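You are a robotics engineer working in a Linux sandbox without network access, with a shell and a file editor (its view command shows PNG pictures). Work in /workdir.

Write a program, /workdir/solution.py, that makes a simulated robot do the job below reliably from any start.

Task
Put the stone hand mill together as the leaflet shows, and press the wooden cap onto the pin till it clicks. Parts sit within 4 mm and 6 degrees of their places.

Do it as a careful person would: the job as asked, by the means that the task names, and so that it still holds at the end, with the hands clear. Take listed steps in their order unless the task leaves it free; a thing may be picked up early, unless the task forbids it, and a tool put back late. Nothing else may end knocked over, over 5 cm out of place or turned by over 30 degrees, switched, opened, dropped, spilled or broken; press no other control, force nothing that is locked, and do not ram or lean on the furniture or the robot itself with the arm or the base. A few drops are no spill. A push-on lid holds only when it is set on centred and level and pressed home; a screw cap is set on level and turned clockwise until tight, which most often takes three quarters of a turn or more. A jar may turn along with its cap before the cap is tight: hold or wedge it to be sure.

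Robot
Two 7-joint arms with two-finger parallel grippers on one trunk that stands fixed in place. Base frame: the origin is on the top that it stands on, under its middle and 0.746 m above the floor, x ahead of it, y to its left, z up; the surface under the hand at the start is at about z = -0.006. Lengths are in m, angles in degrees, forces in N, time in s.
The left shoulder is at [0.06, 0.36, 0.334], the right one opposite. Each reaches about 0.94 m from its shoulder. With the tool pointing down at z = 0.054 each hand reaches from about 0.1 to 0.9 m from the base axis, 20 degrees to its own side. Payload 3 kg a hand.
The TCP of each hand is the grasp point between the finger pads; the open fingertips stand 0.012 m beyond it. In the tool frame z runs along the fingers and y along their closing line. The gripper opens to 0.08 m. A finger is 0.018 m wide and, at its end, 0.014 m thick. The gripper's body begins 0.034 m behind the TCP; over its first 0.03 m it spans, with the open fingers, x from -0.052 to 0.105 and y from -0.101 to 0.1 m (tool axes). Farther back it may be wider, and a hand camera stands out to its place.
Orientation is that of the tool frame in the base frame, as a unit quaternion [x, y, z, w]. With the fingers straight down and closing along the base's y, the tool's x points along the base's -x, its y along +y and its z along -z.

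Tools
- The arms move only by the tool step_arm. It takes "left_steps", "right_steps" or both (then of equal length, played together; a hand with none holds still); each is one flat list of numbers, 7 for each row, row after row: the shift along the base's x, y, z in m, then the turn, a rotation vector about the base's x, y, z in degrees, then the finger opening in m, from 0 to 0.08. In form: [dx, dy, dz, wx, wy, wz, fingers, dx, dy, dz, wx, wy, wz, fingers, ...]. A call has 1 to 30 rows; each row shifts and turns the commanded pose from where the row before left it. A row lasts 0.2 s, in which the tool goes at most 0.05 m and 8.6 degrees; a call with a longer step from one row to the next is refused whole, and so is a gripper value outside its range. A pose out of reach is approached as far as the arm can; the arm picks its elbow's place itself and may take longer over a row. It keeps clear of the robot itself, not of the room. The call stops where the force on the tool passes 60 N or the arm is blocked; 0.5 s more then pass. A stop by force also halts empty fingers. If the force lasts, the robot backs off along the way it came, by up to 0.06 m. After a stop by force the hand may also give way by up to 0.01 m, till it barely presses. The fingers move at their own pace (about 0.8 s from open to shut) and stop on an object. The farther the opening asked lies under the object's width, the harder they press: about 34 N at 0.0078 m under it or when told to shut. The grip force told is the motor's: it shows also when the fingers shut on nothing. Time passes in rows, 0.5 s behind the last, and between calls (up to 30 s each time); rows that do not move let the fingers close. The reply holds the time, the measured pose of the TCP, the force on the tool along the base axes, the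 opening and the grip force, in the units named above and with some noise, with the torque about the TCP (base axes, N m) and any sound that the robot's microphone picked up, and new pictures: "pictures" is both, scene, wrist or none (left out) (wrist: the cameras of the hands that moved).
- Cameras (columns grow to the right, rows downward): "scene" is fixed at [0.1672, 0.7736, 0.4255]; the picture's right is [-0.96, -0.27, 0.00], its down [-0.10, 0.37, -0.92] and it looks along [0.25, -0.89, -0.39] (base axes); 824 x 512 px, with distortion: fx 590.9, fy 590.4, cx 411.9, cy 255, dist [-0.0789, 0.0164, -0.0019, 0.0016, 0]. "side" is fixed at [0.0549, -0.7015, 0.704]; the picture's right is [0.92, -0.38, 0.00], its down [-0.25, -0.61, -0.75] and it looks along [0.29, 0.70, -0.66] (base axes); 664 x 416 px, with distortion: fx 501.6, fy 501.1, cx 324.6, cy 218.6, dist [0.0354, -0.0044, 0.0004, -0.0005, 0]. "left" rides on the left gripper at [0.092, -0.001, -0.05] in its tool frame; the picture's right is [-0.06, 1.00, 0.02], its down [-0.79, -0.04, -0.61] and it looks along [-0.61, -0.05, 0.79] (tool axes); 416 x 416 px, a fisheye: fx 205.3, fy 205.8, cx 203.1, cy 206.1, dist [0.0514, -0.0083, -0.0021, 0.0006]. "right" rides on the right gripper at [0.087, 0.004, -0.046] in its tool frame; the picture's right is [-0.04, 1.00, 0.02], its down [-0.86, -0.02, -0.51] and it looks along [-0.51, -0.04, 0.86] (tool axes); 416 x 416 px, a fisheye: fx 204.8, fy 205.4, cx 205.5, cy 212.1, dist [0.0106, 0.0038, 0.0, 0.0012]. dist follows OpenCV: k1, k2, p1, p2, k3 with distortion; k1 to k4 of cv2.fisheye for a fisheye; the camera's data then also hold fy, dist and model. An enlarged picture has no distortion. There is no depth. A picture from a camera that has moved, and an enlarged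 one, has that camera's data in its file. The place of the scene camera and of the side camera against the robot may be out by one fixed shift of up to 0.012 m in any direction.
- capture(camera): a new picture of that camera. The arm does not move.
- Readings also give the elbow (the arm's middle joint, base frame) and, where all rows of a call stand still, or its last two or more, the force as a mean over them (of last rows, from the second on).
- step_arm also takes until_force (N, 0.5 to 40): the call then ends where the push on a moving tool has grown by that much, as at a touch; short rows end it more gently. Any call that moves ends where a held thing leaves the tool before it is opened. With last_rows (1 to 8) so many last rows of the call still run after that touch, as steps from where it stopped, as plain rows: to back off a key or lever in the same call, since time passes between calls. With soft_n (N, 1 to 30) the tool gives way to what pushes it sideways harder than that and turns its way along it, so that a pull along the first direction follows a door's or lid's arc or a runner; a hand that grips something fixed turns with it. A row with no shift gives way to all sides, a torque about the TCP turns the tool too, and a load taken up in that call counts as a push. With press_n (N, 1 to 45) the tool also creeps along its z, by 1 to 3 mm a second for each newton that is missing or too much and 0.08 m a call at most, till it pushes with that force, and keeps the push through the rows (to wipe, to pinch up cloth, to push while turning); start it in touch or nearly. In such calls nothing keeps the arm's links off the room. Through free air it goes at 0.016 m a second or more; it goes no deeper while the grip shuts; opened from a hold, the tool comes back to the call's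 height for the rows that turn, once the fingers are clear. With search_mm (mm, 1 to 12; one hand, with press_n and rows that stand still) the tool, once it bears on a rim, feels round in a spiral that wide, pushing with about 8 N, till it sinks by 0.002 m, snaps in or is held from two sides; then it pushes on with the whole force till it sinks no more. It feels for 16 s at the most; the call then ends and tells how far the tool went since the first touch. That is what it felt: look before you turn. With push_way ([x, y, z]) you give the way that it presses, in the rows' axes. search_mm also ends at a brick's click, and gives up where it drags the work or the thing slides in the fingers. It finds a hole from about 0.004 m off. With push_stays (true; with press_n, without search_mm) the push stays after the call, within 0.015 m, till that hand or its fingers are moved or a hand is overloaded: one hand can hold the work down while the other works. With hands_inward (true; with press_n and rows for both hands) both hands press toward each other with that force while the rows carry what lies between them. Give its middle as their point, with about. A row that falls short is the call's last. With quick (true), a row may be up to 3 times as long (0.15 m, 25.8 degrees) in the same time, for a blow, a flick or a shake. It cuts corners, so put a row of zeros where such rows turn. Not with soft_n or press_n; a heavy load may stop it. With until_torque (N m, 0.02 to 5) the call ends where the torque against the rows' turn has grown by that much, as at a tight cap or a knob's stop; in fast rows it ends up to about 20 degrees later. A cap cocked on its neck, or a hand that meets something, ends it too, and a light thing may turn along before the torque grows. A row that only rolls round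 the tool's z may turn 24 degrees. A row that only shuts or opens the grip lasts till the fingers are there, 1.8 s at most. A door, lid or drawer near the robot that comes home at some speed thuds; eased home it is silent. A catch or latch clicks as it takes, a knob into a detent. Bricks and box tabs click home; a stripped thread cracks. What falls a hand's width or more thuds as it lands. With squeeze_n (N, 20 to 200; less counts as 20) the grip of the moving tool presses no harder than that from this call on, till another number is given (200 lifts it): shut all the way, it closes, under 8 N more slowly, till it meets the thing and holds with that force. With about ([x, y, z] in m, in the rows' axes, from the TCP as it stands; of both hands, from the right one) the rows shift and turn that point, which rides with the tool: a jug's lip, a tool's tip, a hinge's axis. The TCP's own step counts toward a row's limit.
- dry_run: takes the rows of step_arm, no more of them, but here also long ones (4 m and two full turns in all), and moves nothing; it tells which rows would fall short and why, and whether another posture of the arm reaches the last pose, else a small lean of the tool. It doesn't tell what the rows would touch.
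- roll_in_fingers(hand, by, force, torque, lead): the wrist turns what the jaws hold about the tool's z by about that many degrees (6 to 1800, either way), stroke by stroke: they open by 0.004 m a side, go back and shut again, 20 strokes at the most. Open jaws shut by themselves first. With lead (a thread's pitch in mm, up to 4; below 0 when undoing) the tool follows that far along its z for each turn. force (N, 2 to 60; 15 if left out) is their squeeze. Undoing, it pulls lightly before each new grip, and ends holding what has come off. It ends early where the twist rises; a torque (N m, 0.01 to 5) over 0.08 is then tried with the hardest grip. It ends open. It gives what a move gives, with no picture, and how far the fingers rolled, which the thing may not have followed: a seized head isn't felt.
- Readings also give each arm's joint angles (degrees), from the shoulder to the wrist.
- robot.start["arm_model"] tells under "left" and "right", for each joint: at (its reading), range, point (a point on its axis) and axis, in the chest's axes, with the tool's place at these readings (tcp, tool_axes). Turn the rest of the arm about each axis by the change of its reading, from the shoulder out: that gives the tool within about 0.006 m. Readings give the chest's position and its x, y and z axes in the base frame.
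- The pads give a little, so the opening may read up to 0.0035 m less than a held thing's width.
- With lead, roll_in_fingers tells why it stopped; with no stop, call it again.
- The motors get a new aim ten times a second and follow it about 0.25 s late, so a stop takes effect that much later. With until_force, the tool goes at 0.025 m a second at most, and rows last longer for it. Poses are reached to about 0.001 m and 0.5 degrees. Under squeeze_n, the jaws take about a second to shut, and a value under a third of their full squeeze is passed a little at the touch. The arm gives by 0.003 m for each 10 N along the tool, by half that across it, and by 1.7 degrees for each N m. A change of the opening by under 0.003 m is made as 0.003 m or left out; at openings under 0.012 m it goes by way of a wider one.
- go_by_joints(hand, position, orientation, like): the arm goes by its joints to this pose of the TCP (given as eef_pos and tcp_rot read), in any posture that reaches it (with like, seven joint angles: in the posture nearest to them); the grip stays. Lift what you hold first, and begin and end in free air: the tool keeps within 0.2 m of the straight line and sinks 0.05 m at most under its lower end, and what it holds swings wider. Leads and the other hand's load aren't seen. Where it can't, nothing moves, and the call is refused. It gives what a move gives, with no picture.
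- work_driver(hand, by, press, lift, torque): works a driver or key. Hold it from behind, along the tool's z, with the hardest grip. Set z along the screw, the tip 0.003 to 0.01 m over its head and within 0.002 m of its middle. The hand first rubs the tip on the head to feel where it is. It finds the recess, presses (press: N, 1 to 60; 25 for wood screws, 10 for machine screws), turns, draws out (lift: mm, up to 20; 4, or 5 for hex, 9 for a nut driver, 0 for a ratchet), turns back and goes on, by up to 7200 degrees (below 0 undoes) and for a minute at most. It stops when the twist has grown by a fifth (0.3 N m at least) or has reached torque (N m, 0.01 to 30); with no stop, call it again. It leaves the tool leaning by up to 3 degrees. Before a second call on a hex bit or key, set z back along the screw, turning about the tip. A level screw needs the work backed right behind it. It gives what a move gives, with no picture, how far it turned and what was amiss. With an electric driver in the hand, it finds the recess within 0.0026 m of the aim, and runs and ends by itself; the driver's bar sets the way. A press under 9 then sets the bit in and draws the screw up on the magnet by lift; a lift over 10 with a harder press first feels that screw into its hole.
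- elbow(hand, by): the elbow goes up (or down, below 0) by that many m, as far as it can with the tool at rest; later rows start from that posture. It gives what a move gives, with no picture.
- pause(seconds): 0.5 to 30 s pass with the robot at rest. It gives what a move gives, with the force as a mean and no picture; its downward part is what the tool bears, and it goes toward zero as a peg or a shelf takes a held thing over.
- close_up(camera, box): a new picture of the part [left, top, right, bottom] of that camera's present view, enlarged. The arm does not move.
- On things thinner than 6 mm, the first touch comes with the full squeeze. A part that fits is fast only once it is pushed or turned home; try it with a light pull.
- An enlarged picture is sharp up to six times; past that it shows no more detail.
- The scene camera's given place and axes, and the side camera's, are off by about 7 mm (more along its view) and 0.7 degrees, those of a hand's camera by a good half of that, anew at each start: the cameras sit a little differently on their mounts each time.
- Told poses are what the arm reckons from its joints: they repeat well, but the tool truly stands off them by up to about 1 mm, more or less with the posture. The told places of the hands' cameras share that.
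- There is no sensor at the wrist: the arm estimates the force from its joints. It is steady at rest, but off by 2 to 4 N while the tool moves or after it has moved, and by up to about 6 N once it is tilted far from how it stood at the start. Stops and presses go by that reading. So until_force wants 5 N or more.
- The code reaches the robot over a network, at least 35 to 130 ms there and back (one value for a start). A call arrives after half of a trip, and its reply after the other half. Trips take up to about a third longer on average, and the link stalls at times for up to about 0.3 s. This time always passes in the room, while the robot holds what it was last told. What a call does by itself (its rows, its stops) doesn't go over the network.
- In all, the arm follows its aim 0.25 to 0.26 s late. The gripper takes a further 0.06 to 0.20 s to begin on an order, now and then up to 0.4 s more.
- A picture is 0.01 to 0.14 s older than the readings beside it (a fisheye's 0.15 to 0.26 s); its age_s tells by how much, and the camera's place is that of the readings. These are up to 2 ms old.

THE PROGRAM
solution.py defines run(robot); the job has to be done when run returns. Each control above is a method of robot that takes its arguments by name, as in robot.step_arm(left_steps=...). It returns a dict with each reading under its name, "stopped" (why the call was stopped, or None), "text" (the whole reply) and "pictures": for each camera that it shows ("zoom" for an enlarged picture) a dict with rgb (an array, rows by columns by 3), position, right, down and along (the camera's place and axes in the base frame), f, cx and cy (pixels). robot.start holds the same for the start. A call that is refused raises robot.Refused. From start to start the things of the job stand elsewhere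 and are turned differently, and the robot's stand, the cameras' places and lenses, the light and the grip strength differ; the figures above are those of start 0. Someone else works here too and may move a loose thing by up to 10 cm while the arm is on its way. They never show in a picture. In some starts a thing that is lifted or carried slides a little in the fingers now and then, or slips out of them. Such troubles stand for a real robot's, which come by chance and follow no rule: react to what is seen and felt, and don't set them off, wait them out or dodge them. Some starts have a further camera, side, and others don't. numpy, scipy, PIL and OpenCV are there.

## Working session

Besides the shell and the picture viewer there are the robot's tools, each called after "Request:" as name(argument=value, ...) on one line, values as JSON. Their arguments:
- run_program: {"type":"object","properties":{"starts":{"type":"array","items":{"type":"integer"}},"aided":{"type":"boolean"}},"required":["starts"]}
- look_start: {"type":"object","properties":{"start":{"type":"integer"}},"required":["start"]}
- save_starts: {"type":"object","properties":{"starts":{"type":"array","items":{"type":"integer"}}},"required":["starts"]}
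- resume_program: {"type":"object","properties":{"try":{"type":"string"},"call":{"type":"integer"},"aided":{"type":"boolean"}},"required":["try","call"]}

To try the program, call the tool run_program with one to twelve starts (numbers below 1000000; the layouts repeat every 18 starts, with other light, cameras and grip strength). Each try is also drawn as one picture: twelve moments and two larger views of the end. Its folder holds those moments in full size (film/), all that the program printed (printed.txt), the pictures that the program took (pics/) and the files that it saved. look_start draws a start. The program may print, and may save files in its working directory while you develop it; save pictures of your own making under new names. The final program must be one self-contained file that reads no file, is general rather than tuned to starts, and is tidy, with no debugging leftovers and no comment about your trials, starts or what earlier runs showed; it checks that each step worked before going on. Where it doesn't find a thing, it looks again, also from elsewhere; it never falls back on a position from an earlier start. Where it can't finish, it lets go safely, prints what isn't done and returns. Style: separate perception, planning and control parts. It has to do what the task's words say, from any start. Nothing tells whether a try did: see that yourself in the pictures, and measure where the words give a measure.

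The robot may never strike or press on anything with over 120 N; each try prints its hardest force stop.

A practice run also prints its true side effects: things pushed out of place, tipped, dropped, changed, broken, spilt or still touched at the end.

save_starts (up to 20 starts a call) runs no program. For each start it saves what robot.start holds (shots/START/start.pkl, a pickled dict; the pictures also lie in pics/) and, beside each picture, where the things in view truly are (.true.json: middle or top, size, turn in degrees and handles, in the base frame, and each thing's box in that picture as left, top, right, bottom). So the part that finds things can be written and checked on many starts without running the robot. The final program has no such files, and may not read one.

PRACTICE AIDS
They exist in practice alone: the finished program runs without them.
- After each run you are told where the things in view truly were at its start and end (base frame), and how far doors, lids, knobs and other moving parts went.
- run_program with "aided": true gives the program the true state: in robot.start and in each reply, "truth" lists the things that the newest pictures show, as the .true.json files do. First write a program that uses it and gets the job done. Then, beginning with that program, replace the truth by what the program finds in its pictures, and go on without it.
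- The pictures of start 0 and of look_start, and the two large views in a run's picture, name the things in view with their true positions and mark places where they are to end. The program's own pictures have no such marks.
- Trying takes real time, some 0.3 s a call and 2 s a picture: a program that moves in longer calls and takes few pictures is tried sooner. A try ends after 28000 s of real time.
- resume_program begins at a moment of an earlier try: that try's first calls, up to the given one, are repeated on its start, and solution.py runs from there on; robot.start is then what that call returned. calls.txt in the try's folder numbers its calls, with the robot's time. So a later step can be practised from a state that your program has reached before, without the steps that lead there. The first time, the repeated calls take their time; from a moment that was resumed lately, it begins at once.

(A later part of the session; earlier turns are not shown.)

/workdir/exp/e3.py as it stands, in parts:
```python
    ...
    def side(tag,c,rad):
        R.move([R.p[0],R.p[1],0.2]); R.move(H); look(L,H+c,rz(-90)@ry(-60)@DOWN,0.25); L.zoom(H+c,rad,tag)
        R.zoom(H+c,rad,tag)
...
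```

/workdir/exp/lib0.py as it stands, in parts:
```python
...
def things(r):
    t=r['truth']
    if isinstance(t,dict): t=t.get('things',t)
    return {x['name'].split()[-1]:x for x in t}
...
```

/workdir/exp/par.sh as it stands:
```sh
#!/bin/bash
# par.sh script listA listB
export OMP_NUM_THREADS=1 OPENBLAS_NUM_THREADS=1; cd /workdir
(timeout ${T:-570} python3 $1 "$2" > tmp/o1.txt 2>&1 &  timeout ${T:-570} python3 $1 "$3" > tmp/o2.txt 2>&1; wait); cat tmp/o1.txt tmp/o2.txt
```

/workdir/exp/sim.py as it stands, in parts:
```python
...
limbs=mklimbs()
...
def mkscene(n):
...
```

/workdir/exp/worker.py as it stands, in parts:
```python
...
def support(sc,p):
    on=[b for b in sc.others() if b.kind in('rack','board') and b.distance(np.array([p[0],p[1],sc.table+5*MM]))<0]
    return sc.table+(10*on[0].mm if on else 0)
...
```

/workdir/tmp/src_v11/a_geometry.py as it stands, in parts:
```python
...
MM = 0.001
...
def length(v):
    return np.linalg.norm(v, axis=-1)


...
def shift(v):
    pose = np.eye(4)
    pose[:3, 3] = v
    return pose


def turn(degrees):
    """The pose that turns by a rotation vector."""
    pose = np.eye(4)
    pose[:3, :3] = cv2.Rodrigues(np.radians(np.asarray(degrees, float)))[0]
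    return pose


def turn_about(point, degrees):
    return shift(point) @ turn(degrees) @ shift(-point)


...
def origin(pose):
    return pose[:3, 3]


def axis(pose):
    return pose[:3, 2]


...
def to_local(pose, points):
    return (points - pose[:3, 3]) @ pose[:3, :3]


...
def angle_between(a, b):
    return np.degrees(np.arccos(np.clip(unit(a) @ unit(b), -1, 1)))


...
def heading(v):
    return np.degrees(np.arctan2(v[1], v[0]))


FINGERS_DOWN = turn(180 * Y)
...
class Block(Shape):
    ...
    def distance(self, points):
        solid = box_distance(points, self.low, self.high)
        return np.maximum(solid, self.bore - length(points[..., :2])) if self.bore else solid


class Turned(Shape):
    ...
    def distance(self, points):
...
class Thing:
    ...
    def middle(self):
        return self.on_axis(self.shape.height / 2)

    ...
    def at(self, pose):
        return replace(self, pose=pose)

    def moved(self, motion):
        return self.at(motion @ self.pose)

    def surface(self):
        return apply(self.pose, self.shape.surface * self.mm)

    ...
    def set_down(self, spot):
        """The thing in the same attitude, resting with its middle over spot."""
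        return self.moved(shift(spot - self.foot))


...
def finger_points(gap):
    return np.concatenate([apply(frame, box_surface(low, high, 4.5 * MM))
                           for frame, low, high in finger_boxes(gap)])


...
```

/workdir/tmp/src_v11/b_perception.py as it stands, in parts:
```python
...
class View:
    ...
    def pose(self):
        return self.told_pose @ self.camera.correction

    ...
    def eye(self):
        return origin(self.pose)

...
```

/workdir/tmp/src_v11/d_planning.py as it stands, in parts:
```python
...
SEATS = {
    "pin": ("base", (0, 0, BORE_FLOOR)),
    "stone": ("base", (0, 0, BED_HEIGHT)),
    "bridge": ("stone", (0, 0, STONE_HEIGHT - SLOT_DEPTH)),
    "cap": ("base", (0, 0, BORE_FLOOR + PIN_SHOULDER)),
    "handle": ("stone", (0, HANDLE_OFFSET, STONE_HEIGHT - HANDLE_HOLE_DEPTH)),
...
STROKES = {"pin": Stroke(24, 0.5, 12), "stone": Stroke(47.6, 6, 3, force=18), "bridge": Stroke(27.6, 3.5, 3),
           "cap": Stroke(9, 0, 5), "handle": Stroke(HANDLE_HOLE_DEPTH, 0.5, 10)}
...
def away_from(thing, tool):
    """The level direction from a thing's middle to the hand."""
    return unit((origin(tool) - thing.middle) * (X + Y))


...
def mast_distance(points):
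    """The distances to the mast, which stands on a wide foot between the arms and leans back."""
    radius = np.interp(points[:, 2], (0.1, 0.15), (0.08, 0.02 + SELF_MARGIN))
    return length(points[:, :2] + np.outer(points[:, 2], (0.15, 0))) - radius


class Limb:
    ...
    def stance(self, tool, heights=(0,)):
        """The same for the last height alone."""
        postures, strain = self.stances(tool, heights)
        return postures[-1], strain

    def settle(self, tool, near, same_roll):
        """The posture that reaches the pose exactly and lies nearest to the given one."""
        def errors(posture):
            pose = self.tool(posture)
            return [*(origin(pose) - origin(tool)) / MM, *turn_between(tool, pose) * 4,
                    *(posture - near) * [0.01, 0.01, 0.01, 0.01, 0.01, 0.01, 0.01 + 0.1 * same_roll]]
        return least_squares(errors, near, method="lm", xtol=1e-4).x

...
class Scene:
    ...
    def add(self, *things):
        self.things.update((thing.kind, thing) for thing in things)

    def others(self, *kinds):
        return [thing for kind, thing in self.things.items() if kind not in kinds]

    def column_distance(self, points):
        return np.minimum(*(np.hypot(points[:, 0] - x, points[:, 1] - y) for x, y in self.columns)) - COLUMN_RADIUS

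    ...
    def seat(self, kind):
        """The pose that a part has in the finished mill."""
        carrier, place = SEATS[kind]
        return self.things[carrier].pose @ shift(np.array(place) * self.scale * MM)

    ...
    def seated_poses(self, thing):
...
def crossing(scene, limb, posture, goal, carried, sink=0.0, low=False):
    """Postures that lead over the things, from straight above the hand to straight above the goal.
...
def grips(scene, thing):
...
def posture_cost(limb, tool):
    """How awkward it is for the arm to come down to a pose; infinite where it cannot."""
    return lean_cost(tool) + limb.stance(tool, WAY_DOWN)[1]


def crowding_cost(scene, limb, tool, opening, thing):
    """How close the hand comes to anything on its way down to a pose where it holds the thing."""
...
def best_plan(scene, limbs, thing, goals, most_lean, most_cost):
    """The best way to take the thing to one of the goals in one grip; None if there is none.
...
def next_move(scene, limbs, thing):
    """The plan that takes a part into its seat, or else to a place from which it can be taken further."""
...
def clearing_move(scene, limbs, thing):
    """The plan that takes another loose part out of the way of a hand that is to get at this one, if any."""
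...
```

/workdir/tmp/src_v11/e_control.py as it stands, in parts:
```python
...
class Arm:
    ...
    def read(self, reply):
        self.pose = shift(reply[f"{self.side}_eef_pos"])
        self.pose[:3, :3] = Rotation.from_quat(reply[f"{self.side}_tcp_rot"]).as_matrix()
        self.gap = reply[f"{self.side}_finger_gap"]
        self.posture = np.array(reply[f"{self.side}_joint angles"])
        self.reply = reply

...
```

```bash
cd /workdir && cat > exp/centre.py <<'E'
_n=__name__; __name__='x'
exec(open('exp/sim.py').read())
def choose(sc,thing):
    for _ in range(12):
        p=next_move(sc,limbs,thing)
        if p is None: return None
        l=limbs[p.side]; q=l.settle(shift([0.44,np.clip(l.shoulder[1],sc.midline-0.39,sc.midline+0.39),0.58])@FINGERS_DOWN,np.array([0,-28,0,110,0,98,0.]),True)
        f=finger_points(round(p.grip.opening,3)); a=crossing(sc,l,q,p.grip.tool,f)
        if a and crossing(sc,l,a[-1],p.end,np.concatenate([f,to_local(p.grip.tool,p.grip.held.surface())])): return p
        l.barred.append(p.end if a else p.grip.tool)
for n in eval(sys.argv[1]):
    out=[]
    for yaw in range(0,180,30):
        sc=mkscene(n); [x.barred.clear() for x in limbs.values()]
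        sc.add(sc.things['pin'].at(sc.seat('pin'))); st=sc.things['stone']; sc.add(st.moved(turn_about(st.middle,yaw*Z))); txt=''
        for step in range(4):
            p=choose(sc,sc.things['stone'])
            if p is None or p.final: break
            txt+=f's{p.side[0]}'; sc.add(p.goal)
        if p is None or not p.final: out.append(txt+'NONE'); continue
        a=away_from(p.goal,p.end); g=p.goal.moved(shift(11.5*MM*a-1.5*MM*Z)@turn_about(p.goal.middle,4.5*np.cross(Z,a))); sc.add(g)
        txt+=f'{p.side[0]}{p.cost:.0f}@{heading(a):.0f}:'
        for k in range(3):
            c=choose(sc,g)
            if c is None: txt+=' -' if k else ' STUCK'; break
            txt+=f' {c.side[0]}{c.cost:.0f}'; limbs[c.side].barred.append(c.grip.tool)
        out.append(txt)
    print(n,(sc.things['base'].middle*1e3).round(),' | '.join(out),flush=True)
E
exp/par.sh exp/centre.py "range(0,36,2)" "range(35,0,-2)"
```

```text
0 [261.  -5.  22.] r1@150: r0 r0 l0 | r1@-30: r0 r0 r0 | r1@-30: r0 r0 r0 | r1@-30: r0 r0 r0 | r1@150: r0 l0 r1 | r1@150: r0 l0 r1
2 [313.  55.  23.] r3@-40: r0 l1 r1 | l3@-140: l0 r0 r1 | l2@-165: l0 r0 r1 | l2@45: l0 r1 l1 | l3@50: l0 l1 r1 | r3@-45: r0 r0 l1
4 [278. 120.  20.] r3@-40: r0 l1 r1 | r4@-40: r0 l1 r1 | r6@-45: r0 l0 r1 | NONE | r5@-45: r0 r0 l1 | r3@-20: r0 r0 r0
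6 [351. -27.  20.] r1@150: r0 r0 l0 | r2@150: r0 r0 l0 | r1@-45: r0 r0 l1 | r1@-45: r0 r0 l1 | r1@-45: r0 r0 l1 | r1@150: r0 l0 r1
8 [355. -33.  23.] r1@150: r0 r0 l0 | r1@150: r0 r0 l0 | r1@-60: r0 r0 r0 | r1@-60: r0 r0 r0 | r1@-60: r0 r0 r0 | r1@150: r0 l0 r1
10 [312. -88.  26.] l1@30: l0 l0 l0 | l1@-165: l0 l1 l1 | r1@-45: r0 l1 r1 | r1@150: r0 l0 l0 | r1@150: r0 l0 l0 | l1@30: l0 r1 l1
12 [320.  50.  23.] r2@150: r0 r1 r1 | r2@-45: r0 l1 r1 | r2@-45: r0 l1 r1 | r2@-45: r0 l1 r1 | r2@150: r0 r0 r1 | r2@150: r0 r0 r1
14 [284.  18.  20.] r2@-15: r0 l0 r0 | r1@165: r0 l0 r1 | r2@-15: r0 l0 r1 | r1@-15: r0 l0 r1 | r1@-15: r0 l0 r1 | r2@-15: r0 l0 r1
16 [324.  65.  23.] r2@150: r0 r0 r1 | r2@-45: r0 r0 r1 | r2@-45: r0 r0 r1 | r2@-45: r0 r0 r1 | r2@-45: r0 r0 r1 | r2@145: r0 r1 r1
18 [261.  -5.  22.] r1@150: r0 r0 l0 | r1@-30: r0 r0 r0 | r1@-30: r0 r0 r0 | r1@-30: r0 r0 r0 | r1@150: r0 l0 r1 | r1@150: r0 l0 r1
20 [313.  55.  23.] r3@-40: r0 l1 r1 | l3@-140: l0 r0 r1 | l2@-165: l0 r0 r1 | l2@45: l0 r1 l1 | l3@50: l0 l1 r1 | r3@-45: r0 r0 l1
22 [278. 120.  20.] r3@-40: r0 l1 r1 | r4@-40: r0 l1 r1 | r6@-45: r0 l0 r1 | NONE | r5@-45: r0 r0 l1 | r3@-20: r0 r0 r0
24 [351. -27.  20.] r1@150: r0 r0 l0 | r2@150: r0 r0 l0 | r1@-45: r0 r0 l1 | r1@-45: r0 r0 l1 | r1@-45: r0 r0 l1 | r1@150: r0 l0 r1
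26 [355. -33.  23.] r1@150: r0 r0 l0 | r1@150: r0 r0 l0 | r1@-60: r0 r0 r0 | r1@-60: r0 r0 r0 | r1@-60: r0 r0 r0 | r1@150: r0 l0 r1
28 [312. -88.  26.] l1@30: l0 l0 l0 | l1@-165: l0 l1 l1 | r1@-45: r0 l1 r1 | r1@150: r0 l0 l0 | r1@150: r0 l0 l0 | l1@30: l0 r1 l1
30 [320.  50.  23.] r2@150: r0 r1 r1 | r2@-45: r0 l1 r1 | r2@-45: r0 l1 r1 | r2@-45: r0 l1 r1 | r2@150: r0 r0 r1 | r2@150: r0 r0 r1
32 [284.  18.  20.] r2@-15: r0 l0 r0 | r1@165: r0 l0 r1 | r2@-15: r0 l0 r1 | r1@-15: r0 l0 r1 | r1@-15: r0 l0 r1 | r2@-15: r0 l0 r1
34 [324.  65.  23.] r2@150: r0 r0 r1 | r2@-45: r0 r0 r1 | r2@-45: r0 r0 r1 | r2@-45: r0 r0 r1 | r2@-45: r0 r0 r1 | r2@145: r0 r1 r1
35 [ 280. -225.   24.] l2@60: l0 l1 l1 | l2@180: l1 l2 - | l1@180: l1 l2 - | l1@180: l1 l2 - | l1@60: l0 l0 l1 | l2@60: l0 l0 l1
33 [318.  37.  19.] r1@-45: r0 l1 r1 | r1@-45: r0 l1 r1 | r1@145: r0 r0 r0 | r1@165: r0 r0 l0 | r1@165: r0 r0 l0 | r1@-45: r0 r0 l1
31 [264.  31.  20.] r1@150: r0 r1 r1 | r1@150: r0 r1 r1 | r1@150: r0 r1 r1 | r1@-45: r0 l1 r1 | r1@-45: r0 l1 r1 | r1@-45: r0 l1 r1
29 [294.   9.  24.] r1@150: r0 l0 r1 | r1@-45: r0 l1 r1 | r1@-45: r0 l1 r1 | r1@-45: r0 l1 r1 | r1@-45: r0 l1 r1 | r1@160: r0 r0 r0
27 [318.  -3.  24.] r1@135: r0 r0 r0 | r1@-45: r0 r0 l1 | r1@-45: r0 r0 l1 | r1@-45: r0 r0 l1 | r1@135: r0 l1 r1 | r1@135: r0 l1 r1
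25 [263.  66.  20.] r4@-25: r0 r0 l1 | r3@-35: r0 r0 r0 | r3@-30: r0 r0 r0 | r4@-25: r0 r0 l0 | r5@-35: r0 r0 l0 | r6@-35: r0 r0 l0
23 [276.   0.  28.] r1@165: r0 l0 r0 | r1@-45: r0 r0 l1 | r1@-45: r0 r0 l1 | r1@-45: r0 r0 l1 | r1@-45: r0 r0 l1 | r1@160: r0 l0 r1
21 [247.  14.  26.] r1@160: r0 r1 r1 | r1@165: r0 l0 l1 | r1@165: r0 l0 l1 | r1@-15: r0 l0 r1 | r1@-15: r0 l0 r1 | r1@-15: r0 l0 r1
19 [354.  97.  28.] r3@-45: r0 l1 r1 | r3@-45: r0 l1 r1 | r3@-40: r0 l1 r1 | l3@-135: l0 r1 l1 | r3@145: r0 r0 r0 | r3@165: r0 r0 r0
17 [ 280. -225.   24.] l2@60: l0 l1 l1 | l2@180: l1 l2 - | l1@180: l1 l2 - | l1@180: l1 l2 - | l1@60: l0 l0 l1 | l2@60: l0 l0 l1
15 [318.  37.  19.] r1@-45: r0 l1 r1 | r1@-45: r0 l1 r1 | r1@145: r0 r0 r0 | r1@165: r0 r0 l0 | r1@165: r0 r0 l0 | r1@-45: r0 r0 l1
13 [264.  31.  20.] r1@150: r0 r1 r1 | r1@150: r0 r1 r1 | r1@150: r0 r1 r1 | r1@-45: r0 l1 r1 | r1@-45: r0 l1 r1 | r1@-45: r0 l1 r1
11 [294.  10.  24.] r1@150: r0 l0 r1 | r1@-45: r0 l1 r1 | r1@-45: r0 l1 r1 | r1@-45: r0 l1 r1 | r1@-45: r0 l1 r1 | r1@160: r0 r0 r0
9 [318.  -3.  24.] r1@135: r0 r0 r0 | r1@-45: r0 r0 l1 | r1@-45: r0 r0 l1 | r1@-45: r0 r0 l1 | r1@135: r0 l1 r1 | r1@135: r0 l1 r1
7 [263.  66.  20.] r4@-25: r0 r0 l1 | r3@-35: r0 r0 r0 | r3@-30: r0 r0 r0 | r4@-25: r0 r0 l0 | r5@-35: r0 r0 l0 | r6@-35: r0 r0 l0
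5 [276.   0.  28.] r1@165: r0 l0 r0 | r1@-45: r0 r0 l1 | r1@-45: r0 r0 l1 | r1@-45: r0 r0 l1 | r1@-45: r0 r0 l1 | r1@160: r0 l0 r1
3 [247.  14.  26.] r1@160: r0 r1 r1 | r1@165: r0 l0 l1 | r1@165: r0 l0 l1 | r1@-15: r0 l0 r1 | r1@-15: r0 l0 r1 | r1@-15: r0 l0 r1
1 [354.  97.  28.] r3@-45: r0 l1 r1 | r3@-45: r0 l1 r1 | r3@-40: r0 l1 r1 | l3@-135: l0 r1 l1 | r3@145: r0 r0 r0 | r3@165: r0 r0 r0
```

```bash
cd /workdir && cat > tmp/t1.py <<'E'
import sys; sys.argv=['x','[]']
exec(open('exp/centre.py').read())
sc=mkscene(4); sc.add(sc.things['pin'].at(sc.seat('pin'))); st=sc.things['stone']; sc.add(st.moved(turn_about(st.middle,90*Z)))
for _ in range(30):
    t0=time.time(); p=next_move(sc,limbs,sc.things['stone'])
    if p is None: print('none'); break
    l=limbs[p.side]; q=l.settle(shift([0.44,np.clip(l.shoulder[1],sc.midline-0.39,sc.midline+0.39),0.58])@FINGERS_DOWN,np.array([0,-28,0,110,0,98,0.]),True)
    f=finger_points(round(p.grip.opening,3)); a=crossing(sc,l,q,p.grip.tool,f)
    b=a and crossing(sc,l,a[-1],p.end,np.concatenate([f,to_local(p.grip.tool,p.grip.held.surface())]))
    print(p.side,round(p.cost,1),p.final,bool(a),bool(b),heading(away_from(p.grip.held,p.grip.tool)).round(),heading(away_from(p.goal,p.end)).round(),l.stance(p.grip.tool)[0].round(),l.stance(p.end)[0].round(),round(time.time()-t0,1))
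    if b: break
    l.barred.append(p.end if a else p.grip.tool)
print(sc.things['leaflet'].pose, sc.things['base'].middle, st.middle)
E
python3 tmp/t1.py
```

```text
none
[[ 0.9994  0.0349  0.      0.4186]
 [-0.0349  0.9994  0.      0.0884]
 [ 0.      0.      1.     -0.009 ]
 [ 0.      0.      0.      1.    ]] [0.278  0.12   0.0199] [0.262 0.374 0.016]
```

```bash
cd /workdir && cat exp/worker.py; sed -n 1,60p exp/drop.py
```

```text
_m=__name__; __name__='x'
exec(open('exp/chain.py').read())
def support(sc,p):
    on=[b for b in sc.others() if b.kind in('rack','board') and b.distance(np.array([p[0],p[1],sc.table+5*MM]))<0]
    return sc.table+(10*on[0].mm if on else 0)
def worked(n,kind,seed):
    rng=np.random.default_rng([n,seed,7]); sc=mkscene(n)
    for k in SEATS:
        if k==kind: break
        sc.add(sc.things[k].at(sc.seat(k)))
    t=sc.things[kind]
    if kind in('pin','handle') and t.tilt<20 and 'rack' in sc.things and sc.things['rack'].distance(t.surface()).min()<2*MM and t.foot[2]>sc.table+5*MM: return None,None
    t=levelled(t)
    for _ in range(200):
        d=apply(turn(rng.uniform(0,360)*Z),X)*rng.uniform(0.04,0.10)
        c=t.moved(turn_about(t.middle,rng.uniform(-30,30)*Z)); p=t.middle+d
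        p[2]=support(sc,p); c=c.set_down(p); S=c.surface()
        if len({round(support(sc,q),4) for q in S[::max(1,len(S)//40)]})>1: continue
        if all(o.distance(S+(3*MM*Z if o.kind in('rack','board') else 0)).min()>(2*MM if o.kind in('rack','board') else 8*MM) for o in sc.others(kind)) and length((S-sc.things['base'].middle)[:,:2]).min()>110*c.mm and sc.column_distance(S).min()>0.01 and mast_distance(S).min()>0.01 and np.abs(S[:,1]-sc.midline).max()<0.57:
            sc.add(c); return sc,c
    return None,None
if _m=='__main__':
  for kind,seeds in eval(sys.argv[1]):
    bad=[]; t0=time.time(); lens=[]
    for seed in seeds:
        for n in range(18):
            sc,t=worked(n,kind,seed)
            if sc is None: continue
            im=plot(sc,t); t1=time.time(); ok,txt=chain(sc,kind); lens.append(len(txt.split()))
            if not ok: bad.append((f'{n}/{seed}',im))
            if not ok or 'DRAG' in txt or lens[-1]>2: print(' ',kind,n,seed,np.round(t.middle,3),txt,round(time.time()-t1),flush=True)
    print(kind,len(bad),'of',len(lens),np.bincount(lens),round(time.time()-t0),flush=True)
    if bad: montage([b[1] for b in bad[:28]],f'tmp/work_{kind}.png',7,220,[b[0] for b in bad[:28]])
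exec(open('exp/sim.py').read().split("if __name__")[0])
def dropped(n,kind,seed):
    rng=np.random.default_rng([n,seed]); sc=mkscene(n)
    for k in SEATS:
        if k==kind: break
        sc.add(sc.things[k].at(sc.seat(k)))
    t0=sc.things[kind]; base=sc.things['base']
    while True:
        tilt={'pin':[90],'handle':[86],'cap':[0,90,90,180],'bridge':[0]}[kind]
        R=turn(rng.uniform(0,360)*Z)@turn(rng.choice(tilt)*Y)@turn((kind=='bridge')*rng.choice([0,90])*X)
        p=t0.middle+rng.uniform(0,0.5)*(base.middle-t0.middle)+apply(turn(rng.uniform(0,360)*Z),X)*rng.uniform(0.02,0.13); p[2]=sc.table
        if length((p-base.middle)[:2])<0.085: continue
        t=t0.at(R); on=[b for b in sc.others() if b.kind in('rack','board') and b.distance(p+5*MM*Z)<0]
        if on: p[2]+=10*on[0].mm
        steps=[(0,0)]+[(d,a) for d in np.arange(1,50,1.5) for a in range(0,360,30)]
        for d,a in steps:
            c=t.set_down(p+apply(turn(a*Z),X)*d*MM); S=np.concatenate([c.surface(),apply(c.pose,c.shape.core[::5]*c.mm)])
            if length((c.middle-base.middle)[:2])>0.09 and all(o.distance(S).min()>-0.3*MM for o in sc.others(kind) if length(o.middle-c.middle)<o.extent+c.extent) and sc.column_distance(S).min()>0 and mast_distance(S).min()>0: break
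        else: continue
        sc.add(c); return sc,c
def anygrip(sc,t):
    for g in sorted(grips(sc,t),key=lambda g:g.cost+lean_cost(g.tool)):
        if g.cost+lean_cost(g.tool)>26: break
        if sc.clearance(apply(g.tool,finger_points(round(g.opening,3))),t.kind,enough=6*MM)<1*MM: continue
        for l in limbs.values():
            c=g.cost+posture_cost(l,g.tool)
            if c<26 and c+crowding_cost(sc,l,g.tool,g.opening,t)<28: return c
def plot(sc,t,extra=()):
    im=np.full((300,300,3),255,np.uint8); g=lattice(np.arange(300)[::-1]-150,np.arange(300)[::-1]-150,[0])*MM+[*t.middle[:2],sc.table]
    for h,c in ((5,220),(15,170),(27,140),(50,90)):
        for o in sc.others(t.kind): im.reshape(-1,3)[o.distance(g+h*sc.scale*MM*Z)<0]=c
    im.reshape(-1,3)[length(g[:,None,:2]-sc.columns).min(1)<COLUMN_RADIUS]=(0,0,200)
    for P,c in [(t.surface(),(255,0,0)),*extra]:
        for p in P: cv2.circle(im,(int(150-(p[1]-t.middle[1])*1e3),int(150-(p[0]-t.middle[0])*1e3)),1,c,-1)
    return im
if __name__=='__main__':
    kind,seeds=eval(sys.argv[1]); bad=[]; tot=0; t0=time.time()
    for seed in seeds:
        for n in range(18):
            sc,t=dropped(n,kind,seed); tot+=1
            if anygrip(sc,t) is None: bad.append((f'{n}/{seed}',plot(sc,t)))
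    print(kind,len(bad),'of',tot,[b[0] for b in bad],round(time.time()-t0))
    if bad: montage([b[1] for b in bad[:28]],f'tmp/drop_{kind}.png',7,220,[b[0] for b in bad[:28]])
```

```bash
cd /workdir && cat > exp/fresh.py <<'E'
_f=__name__; __name__='x'
exec(open('exp/worker.py').read())
def fresh(seed):
    rng=np.random.default_rng([seed,11]); n=seed%18; sc=mkscene(n); b=sc.things['base'].middle
    d=np.array([np.clip(b[0]+rng.uniform(-.03,.03),0.245,0.36)-b[0],np.clip(b[1]+rng.uniform(-.08,.08),-0.24,0.16)-b[1],0])
    sc.add(*(t.moved(shift(d)) for t in sc.others())); sc.midline+=d[1]
    st=sc.things['stone']; sc.add(st.moved(turn_about(st.middle,rng.uniform(0,360)*Z)))
    old={k:sc.things.pop(k) for k in('handle','bridge','cap')}
    for kind,t in old.items():
        for _ in range(500):
            R=turn(rng.uniform(0,360)*Z)@(turn(90*X) if kind=='bridge' and rng.random()<.3 else turn(86*Y) if kind=='handle' and rng.random()<.15 else np.eye(4))
            p=np.array([rng.uniform(0.13,0.45),sc.midline-rng.uniform(0.15,0.41),0]); p[2]=support(sc,p)
            c=t.at(R).set_down(p); S=c.surface()
            if len({round(support(sc,q),4) for q in S[::max(1,len(S)//40)]})>1: continue
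            if all(o.distance(S+(3*MM*Z if o.kind in('rack','board') else 0)).min()>(2*MM if o.kind in('rack','board') else 25*MM) for o in sc.others(kind)) and length((S-sc.things['base'].middle)[:,:2]).min()>125*c.mm and sc.column_distance(S).min()>0.045 and mast_distance(S).min()>0.03: sc.add(c); break
    return sc
def choose(sc,thing):
    for _ in range(36):
        p=next_move(sc,limbs,thing) or clearing_move(sc,limbs,thing)
        if p is None: return None
        l=limbs[p.side]; q=l.settle(shift([0.44,np.clip(l.shoulder[1],sc.midline-0.39,sc.midline+0.39),0.58])@FINGERS_DOWN,np.array([0,-28,0,110,0,98,0.]),True)
        f=finger_points(round(p.grip.opening,3)); a=crossing(sc,l,q,p.grip.tool,f)
        if a and crossing(sc,l,a[-1],p.end,np.concatenate([f,to_local(p.grip.tool,p.grip.held.surface())])): return p
        l.barred.append(p.end if a else p.grip.tool)
def chain2(sc,kind):
    [x.barred.clear() for x in limbs.values()]; txt=''
    for step in range(8):
        p=choose(sc,sc.things[kind])
        if p is None: return False,txt+' NONE'
        txt+=f" {'' if p.goal.kind==kind else p.goal.kind.upper()}{'DRAG' if p.is_drag else ''}{p.side[0]}{p.cost:.0f}({angle_between(axis(p.grip.tool),-Z):.0f}>{angle_between(axis(p.end),-Z):.0f})"; sc.add(p.goal)
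        if p.final: return True,txt
    return False,txt
if _f=='__main__':
    seeds,kinds=eval(sys.argv[1]); nbad=0
    for seed in seeds:
        sc=fresh(seed)
        for kind in SEATS:
            t=sc.things[kind]
            if kinds and kind in kinds or not kinds:
                t1=time.time(); ok,txt=chain2(sc,kind); nbad+=not ok
                if not ok or 'DRAG' in txt or len(txt.split())>1+2*(kind=='bridge' and t.tilt>45)+(kind=='handle' and t.tilt>45): print(seed,kind,(t.middle*1e3).round(),round(t.tilt),'base',(sc.things['base'].middle[:2]*1e3).round(),txt,'' if ok else 'FAIL',round(time.time()-t1),flush=True)
            else: ok=False
            g=sc.things[kind]; sc.add(g.moved(shift(-STROKES[kind].short*g.mm*Z)) if ok else g.at(sc.seat(kind)))
    print('bad',nbad,'of',len(seeds))
E
T=1500 exp/par.sh exp/fresh.py "(range(0,72),None)" "(range(72,144),None)"
```

```text
Still running in the background as job /tmp/bash_jobs.1000/a79f285d1ca6 (pid 18665).
```

```bash
cd /workdir && cat tmp/o1.txt tmp/o2.txt
```

```text
0 bridge [ 329. -424.    3.] 0 base [262. -57.]  r9(22>22) r2(0>0)  6
3 bridge [ 258. -309.   16.] 0 base [258. -52.]  l7(11>11) r2(0>0)  9
12 bridge [ 207. -248.    4.] 0 base [349. 104.]  l9(22>22) r2(0>0)  9
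17 bridge [ 388. -480.    5.] 90 base [ 271. -233.]  r1(0>0) r12(44>46) l12(44>46) l2(0>0)  36
19 bridge [ 135. -118.    8.] 0 base [334.  71.]  l6(11>11) l2(0>0)  9
31 bridge [ 297. -351.    1.] 0 base [260.  30.]  r9(22>22) r8(22>22)  7
33 bridge [ 218. -349.    0.] 0 base [311.  13.]  l17(22>22) l2(0>0)  16
35 bridge [ 411. -635.    4.] 0 base [ 255. -240.]  r1(0>0) r1(0>0) r1(0>0) r1(0>0) r1(0>0) r1(0>0) r1(0>0) r1(0>0) FAIL 53
39 bridge [ 409. -218.    6.] 0 base [245.  20.]  r10(0>0) r2(0>0)  11
44 bridge [ 217. -287.    1.] 0 base [354. -97.]  l15(22>22) l3(0>0)  16
46 bridge [ 168. -519.    5.] 0 base [ 337. -142.]  r18(33>33) r2(0>0)  11
52 bridge [444. -23.   4.] 90 base [340. 138.]  r7(11>11) l18(44>46) r12(44>46) l2(0>0)  45
58 stone [275. 410.  16.] 0 base [291. 156.]  NONE FAIL 1
60 bridge [ 277. -449.    1.] 0 base [326. -56.]  r15(22>22) r2(0>0)  9
62 bridge [ 175. -449.    1.] 0 base [360. -63.]  l20(33>33) l2(0>0)  13
63 bridge [ 198. -426.    2.] 0 base [312. -35.]  l20(33>33) r2(0>0)  15
64 bridge [ 190. -475.    5.] 0 base [ 301. -106.]  r22(44>44) r2(0>0)  12
65 bridge [ 131. -214.    3.] 0 base [278.  51.]  l9(22>22) l2(0>0)  9
68 stone [224. 316.  16.] 0 base [255.  64.]  NONE FAIL 1
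73 bridge [ 182. -241.    8.] 0 base [360. 141.]  l11(22>22) r3(0>0)  11
74 bridge [ 231. -290.    2.] 0 base [328.  95.]  l5(11>11) r2(0>0)  7
76 bridge [ 390. -223.    1.] 90 base [300. 160.]  l2(0>0) l16(44>46) l16(44>46) l7(22>22)  45
77 bridge [ 285. -324.    6.] 0 base [281.  43.]  r18(22>22) r7(22>22)  14
84 bridge [ 159. -195.    4.] 0 base [299. -11.]  l10(22>22) r2(0>0)  10
85 bridge [ 356. -405.    1.] 0 base [256. -19.]  r5(11>11) r2(0>0)  6
89 bridge [ 143. -588.    4.] 0 base [ 272. -240.]  r6(22>22) l3(0>0)  5
91 bridge [ 173. -199.    8.] 0 base [360.  40.]  l9(11>11) r3(0>0)  10
96 bridge [ 430. -381.    1.] 0 base [ 342. -107.]  r14(22>22) r2(0>0)  9
98 bridge [ 318. -502.    3.] 90 base [325. -98.]  r8(11>11) r13(44>46) l13(44>46) r2(0>0)  32
99 bridge [ 445. -383.    4.] 90 base [295. -32.]  r1(0>0) r18(44>46) l13(44>46) r2(0>0)  44
104 bridge [ 165. -197.    1.] 0 base [295.  37.]  l11(11>11) l2(0>0)  11
107 bridge [ 419. -415.    5.] 90 base [ 294. -165.]  r9(0>0) r13(44>46) r15(44>46) l2(0>0)  45
114 bridge [ 243. -419.    1.] 0 base [336. -23.]  r8(33>33) r2(0>0)  5
115 bridge [ 291. -390.   -0.] 0 base [245.   2.]  r9(22>22) r2(0>0)  5
120 bridge [ 210. -309.    4.] 0 base [310. -15.]  l18(33>33) l2(0>0)  18
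121 bridge [ 209. -446.    1.] 0 base [275. -42.]  l17(33>33) l3(0>0)  10
123 bridge [ 239. -342.    0.] 0 base [341. -29.]  l10(22>22) l3(0>0)  7
125 bridge [ 281. -506.   14.] 0 base [ 272. -201.]  l25(44>44) l7(22>22)  30
126 bridge [ 417. -311.    3.] 0 base [278. -82.]  r9(0>0) r2(0>0)  7
130 stone [234. 392.  16.] 0 base [250. 138.]  NONE FAIL 1
133 stone [286. 382.  15.] 0 base [276.  94.]  NONE FAIL 1
141 bridge [ 198. -407.    1.] 90 base [311. -43.]  l20(33>33) l16(55>35) l16(44>46) l3(0>0)  46
143 bridge [ 136. -601.    5.] 90 base [ 297. -240.]  DRAGr12(0>0) r6(22>22) r12(44>46) l12(44>46) l2(0>0)  68
bad 2 of 72
```

```bash
cd /workdir && cat > tmp/t1.py <<'E'
__name__='x'
exec(open('exp/fresh.py').read())
for seed in (58,68,130,133):
    sc=fresh(seed); sc.add(sc.things['pin'].at(sc.seat('pin'))); st=sc.things['stone']; print(seed,st.middle,heading(st.pose[:3,1]).round(), origin(sc.things['leaflet'].pose))
    for pitch in (0,10,-10,20,-20,30,-30):
      for s,l in limbs.items():
        R=[]
        for g in grips(sc,st):
            tool=g.tool@turn(pitch*Y); a=posture_cost(l,tool); b=crowding_cost(sc,l,tool,g.opening,st) if a<np.inf else 0
            R.append('P' if a==np.inf else 'C' if b==np.inf else f'{a+b+g.cost:.0f}')
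        if set(R)-{'P','C'} or pitch==0: print('  ',pitch,s[0],' '.join(R))
E
python3 tmp/t1.py; sed -n 236,275p src/a_geometry.py; sed -n 385,404p src/a_geometry.py
```

```text
58 [0.2747 0.4098 0.016 ] -127.0 [ 0.4312  0.1242 -0.009 ]
   0 r C P C P C P C P C C C C C C P P P P P P P P P P P P P P
   0 l P P P P P P P P P P P P P P P P P P P P P P P P P P P P
   10 r P P P P C P C C C C C 5 C 5 P P P P P P P P P P P P P P
   10 l P P P P P P P P P P C P 14 P P P P P P P P P P P P P P 14
   -10 r C P C P C P C P C C 5 C 5 C P P P P P P P P P P P P P P
   -10 l P P P P P P P P P P P C P C P P P P P P P P P P P P 15 P
   20 r P P P P P C C 4 C 5 C 5 C 7 P P P P P P P P P P P P P P
   20 l P P P P P P P P P P P P P P P P P P 9 P 7 P 6 P 7 P 8 P
   -20 r C P C P C P 4 P 5 P 6 C 7 C P 7 P P P P P P P P P P P P
   -20 l P P P P P P P P P P P P P P P P P P P P P P P 9 P 8 P 10
   30 r P C P C P 7 P 7 C 7 C 7 C 9 P P 8 P P P P P P P P P P P
   30 l P P P P P P P P P P P 7 P 7 P P 8 P 6 P 5 P 4 P 5 P 5 P
68 [0.2235 0.3162 0.016 ] -15.0 [ 0.438   0.0666 -0.008 ]
   0 r C C C C C C C C C C C C P C C C C C C C C C C C C C C C
   0 l P P P P P P P P P P P P P P P P P P P P P P P P P P P P
   10 r C C C C 4 C 5 C C C 6 C P C C C C C C C C C C C C C C C
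   -10 r C C C C C 2 C C C C C C P C C C C C C C C C C C C C C C
   20 r C 6 C 5 4 5 4 C 5 C 8 C P C C C C C C C C C C C C C C P
   -20 r 7 C 6 C 7 3 C 3 C C C C P C C C C C C C C C C C C C C C
130 [0.2343 0.3919 0.016 ] 13.0 [ 0.3909  0.1063 -0.009 ]
   0 r C C C C C C P P P P P P P P C C C C C C C C C P C P C P
   0 l P P P P P P P P P P P P P P P P P P P P P P P P P P P P
   20 r C P C P 9 P P P P P P P 10 P P C P C P C P C P P P P C C
   -20 r P C P C P C P C P C P 6 P 7 C P C P C P C P C P C P C P
   30 r C P C P P P P P P P 8 P 9 P P C P C P C P P P C P C P C
133 [0.2855 0.3821 0.015 ] 50.0 [ 0.4676  0.0352 -0.009 ]
   0 r P P P P P P P P P P P P P P C P C P C P C P C C C C C C
   0 l P P P P P P P P P P P P P P P P P P P P P P P P P P P P

STONE_RADIUS, STONE_HEIGHT, EYE_RADIUS = 69.9, 30.0, 22.8
SLOT_HALF_LENGTH, SLOT_HALF_WIDTH, SLOT_DEPTH = 42.9, 10.9, 10.0
HANDLE_OFFSET, HANDLE_HOLE_RADIUS, HANDLE_HOLE_DEPTH = 50.0, 8.5, 22.0
TRAY_FLOOR, BORE_FLOOR, BED_HEIGHT, BOSS_HEIGHT = 12.0, 34.0, 52.0, 58.0
PIN_SHOULDER, PIN_LENGTH = 56.6, 65.6
BRIDGE_SIZE = (82.3, 19.7, 17.7)
BOARD_SIZE = (180.0, 180.0, 10.0)


class Runner(Turned):
    """The upper stone: its slot runs along x and its handle hole lies on +y."""

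    def __init__(self):
        r, h, eye = STONE_RADIUS, STONE_HEIGHT, EYE_RADIUS
        super().__init__([(eye, 0), (r - 0.8, 0), (r, 2), (r, h - 4.4), (r - 4.4, h), (eye + 2, h), (eye, h - 2.4)],
                         4.0, sharp=(3, 4, 6))
        self.slot_low = np.array([-SLOT_HALF_LENGTH, -SLOT_HALF_WIDTH, h - SLOT_DEPTH])
        self.slot_high = np.array([SLOT_HALF_LENGTH, SLOT_HALF_WIDTH, 2 * h])
        kept = box_distance(self.edges[:, 0], self.slot_low, self.slot_high) > 0
        self.edges, self.sharp = self.edges[kept], self.sharp[kept]
        for a, b in itertools.product((-1, 1), repeat=2):
            corner = (a * SLOT_HALF_LENGTH, b * SLOT_HALF_WIDTH, h)
            self.add_edge(straight_edge((a * eye, corner[1], h), corner, Z, Z, 1.2))
            self.add_edge(straight_edge((corner[0], 0, h), corner, Z, Z, 1.2))
        self.add_edge(round_edge(HANDLE_OFFSET * Y + h * Z, HANDLE_HOLE_RADIUS, (0, 1), (0, 1), 0.9))

    def distance(self, points):
        slot = box_distance(points, self.slot_low, self.slot_high)
        hole = np.hypot(points[..., 0], points[..., 1] - HANDLE_OFFSET) - HANDLE_HOLE_RADIUS
        return np.maximum(super().distance(points), -np.minimum(slot, hole))


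class Rack(Block):
    """The board that carries two sockets."""

    def __init__(self):
        super().__init__(BOARD_SIZE, 6.0)
        self.socket = Turned([(8.4, 0), (15, 0), (15, 14), (8.4, 14)], 3.0)
        self.places = np.array([[-45, 45, BOARD_SIZE[2]], [45, 45, BOARD_SIZE[2]]])


FINGERTIP, PAD_WIDTH, WIDE_OPEN = 12 * MM, 18 * MM, 80 * MM


def finger_boxes(gap):
    """The fingers in the tool frame, as boxes (frame, low corner, high corner)."""
    boxes = []
    for side in (0, 180):
        pad = turn(side * Z) @ shift(gap / 2 * Y)
        shank = pad @ shift(np.array([0, 12, -5]) * MM) @ turn(30 * X)
        boxes += [(pad, (-9, 0, -5.5), (9, 15, 12)), (shank, (-10, -4, -22), (10, 4, 0)),
                  (pad, (-10.5, 12, -36), (10.5, 27, -23))]
    return [(frame, np.array(low) * MM, np.array(high) * MM) for frame, low, high in boxes]


PALM_BOX = (np.eye(4), np.array([-23, -103, -112]) * MM, np.array([23, 103, -34]) * MM)


@lru_cache(maxsize=None)
```

```bash
cd /workdir && cat > tmp/t1.py <<'E'
__name__='x'
exec(open('exp/fresh.py').read())
def probe(sc,kind):
    t=sc.things[kind]; seats=[g.moved(shift(STROKES[kind].short*t.mm*Z)) for g in sc.seated_poses(t)]
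    p=best_plan(sc,limbs,t,seats,47 if kind=='bridge' else 72,40)
    return '--' if p is None else f'{p.side[0]}{p.cost:.0f}({angle_between(axis(p.end),-Z):.0f})'
for name,sc in (('f35',fresh(35)),('17',mkscene(17)),('4',mkscene(4)),('7',mkscene(7)),('1',mkscene(1))):
    sc.add(sc.things['pin'].at(sc.seat('pin'))); st=sc.things['stone']; ok,txt=chain2(sc,'stone'); print(name,txt,heading(sc.things['stone'].pose[:3,1]))
    out=[]; b0=sc.things['bridge']
    for yaw in range(0,360,20):
        sc.add(st.at(sc.seat('stone')@turn((yaw-90)*Z)),b0)
        out.append(f"{yaw}:{probe(sc,'bridge') if yaw<180 else ''},{probe(sc,'handle')}")
    print('  ',' '.join(out),flush=True)
E
time python3 tmp/t1.py
```

```text
f35  l2(0>0) 44.999999999999986
   0:r21(33),r2(22) 20:r33(44),r2(22) 40:--,r2(22) 60:r21(33),r2(22) 80:r18(22),r2(22) 100:r14(22),r3(22) 120:r14(22),r5(33) 140:r14(22),r5(33) 160:r17(22),r6(33) 180:,r8(33) 200:,r8(44) 220:,r8(44) 240:,r8(44) 260:,r7(33) 280:,r5(33) 300:,r5(33) 320:,r3(22) 340:,r2(22)
17  l2(0>0) -120.00000000000001
   0:r11(33),r1(11) 20:r14(33),r1(11) 40:r15(33),r1(11) 60:r11(33),r1(11) 80:r10(33),r2(11) 100:r10(33),r2(22) 120:r10(33),r2(22) 140:r10(33),r4(22) 160:r10(33),r5(33) 180:,r5(33) 200:,l5(11) 220:,r6(33) 240:,l5(22) 260:,r5(33) 280:,r4(22) 300:,r2(22) 320:,r2(22) 340:,r2(11)
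4  r3(0>0) 149.99999999999997
   0:l8(30),l3(22) 20:l8(30),l3(22) 40:l8(30),l3(22) 60:l8(30),l3(22) 80:l8(30),l3(22) 100:l9(3),l3(22) 120:r9(3),l3(22) 140:r9(3),l3(22) 160:r9(3),l3(22) 180:,l3(22) 200:,l3(22) 220:,l3(22) 240:,l3(22) 260:,l3(22) 280:,l3(22) 300:,l3(22) 320:,l3(22) 340:,l3(22)
7  r4(0>0) -45.000000000000014
   0:--,l4(22) 20:--,l4(22) 40:--,l4(22) 60:--,l4(22) 80:--,l4(22) 100:--,l4(22) 120:--,l4(22) 140:--,l4(22) 160:--,l4(22) 180:,l4(22) 200:,l4(22) 220:,l4(22) 240:,l4(22) 260:,l4(22) 280:,l4(22) 300:,l4(22) 320:,l4(22) 340:,l4(22)
Still running in the background as job /tmp/bash_jobs.1000/d861af40bea1 (pid 19042).
```

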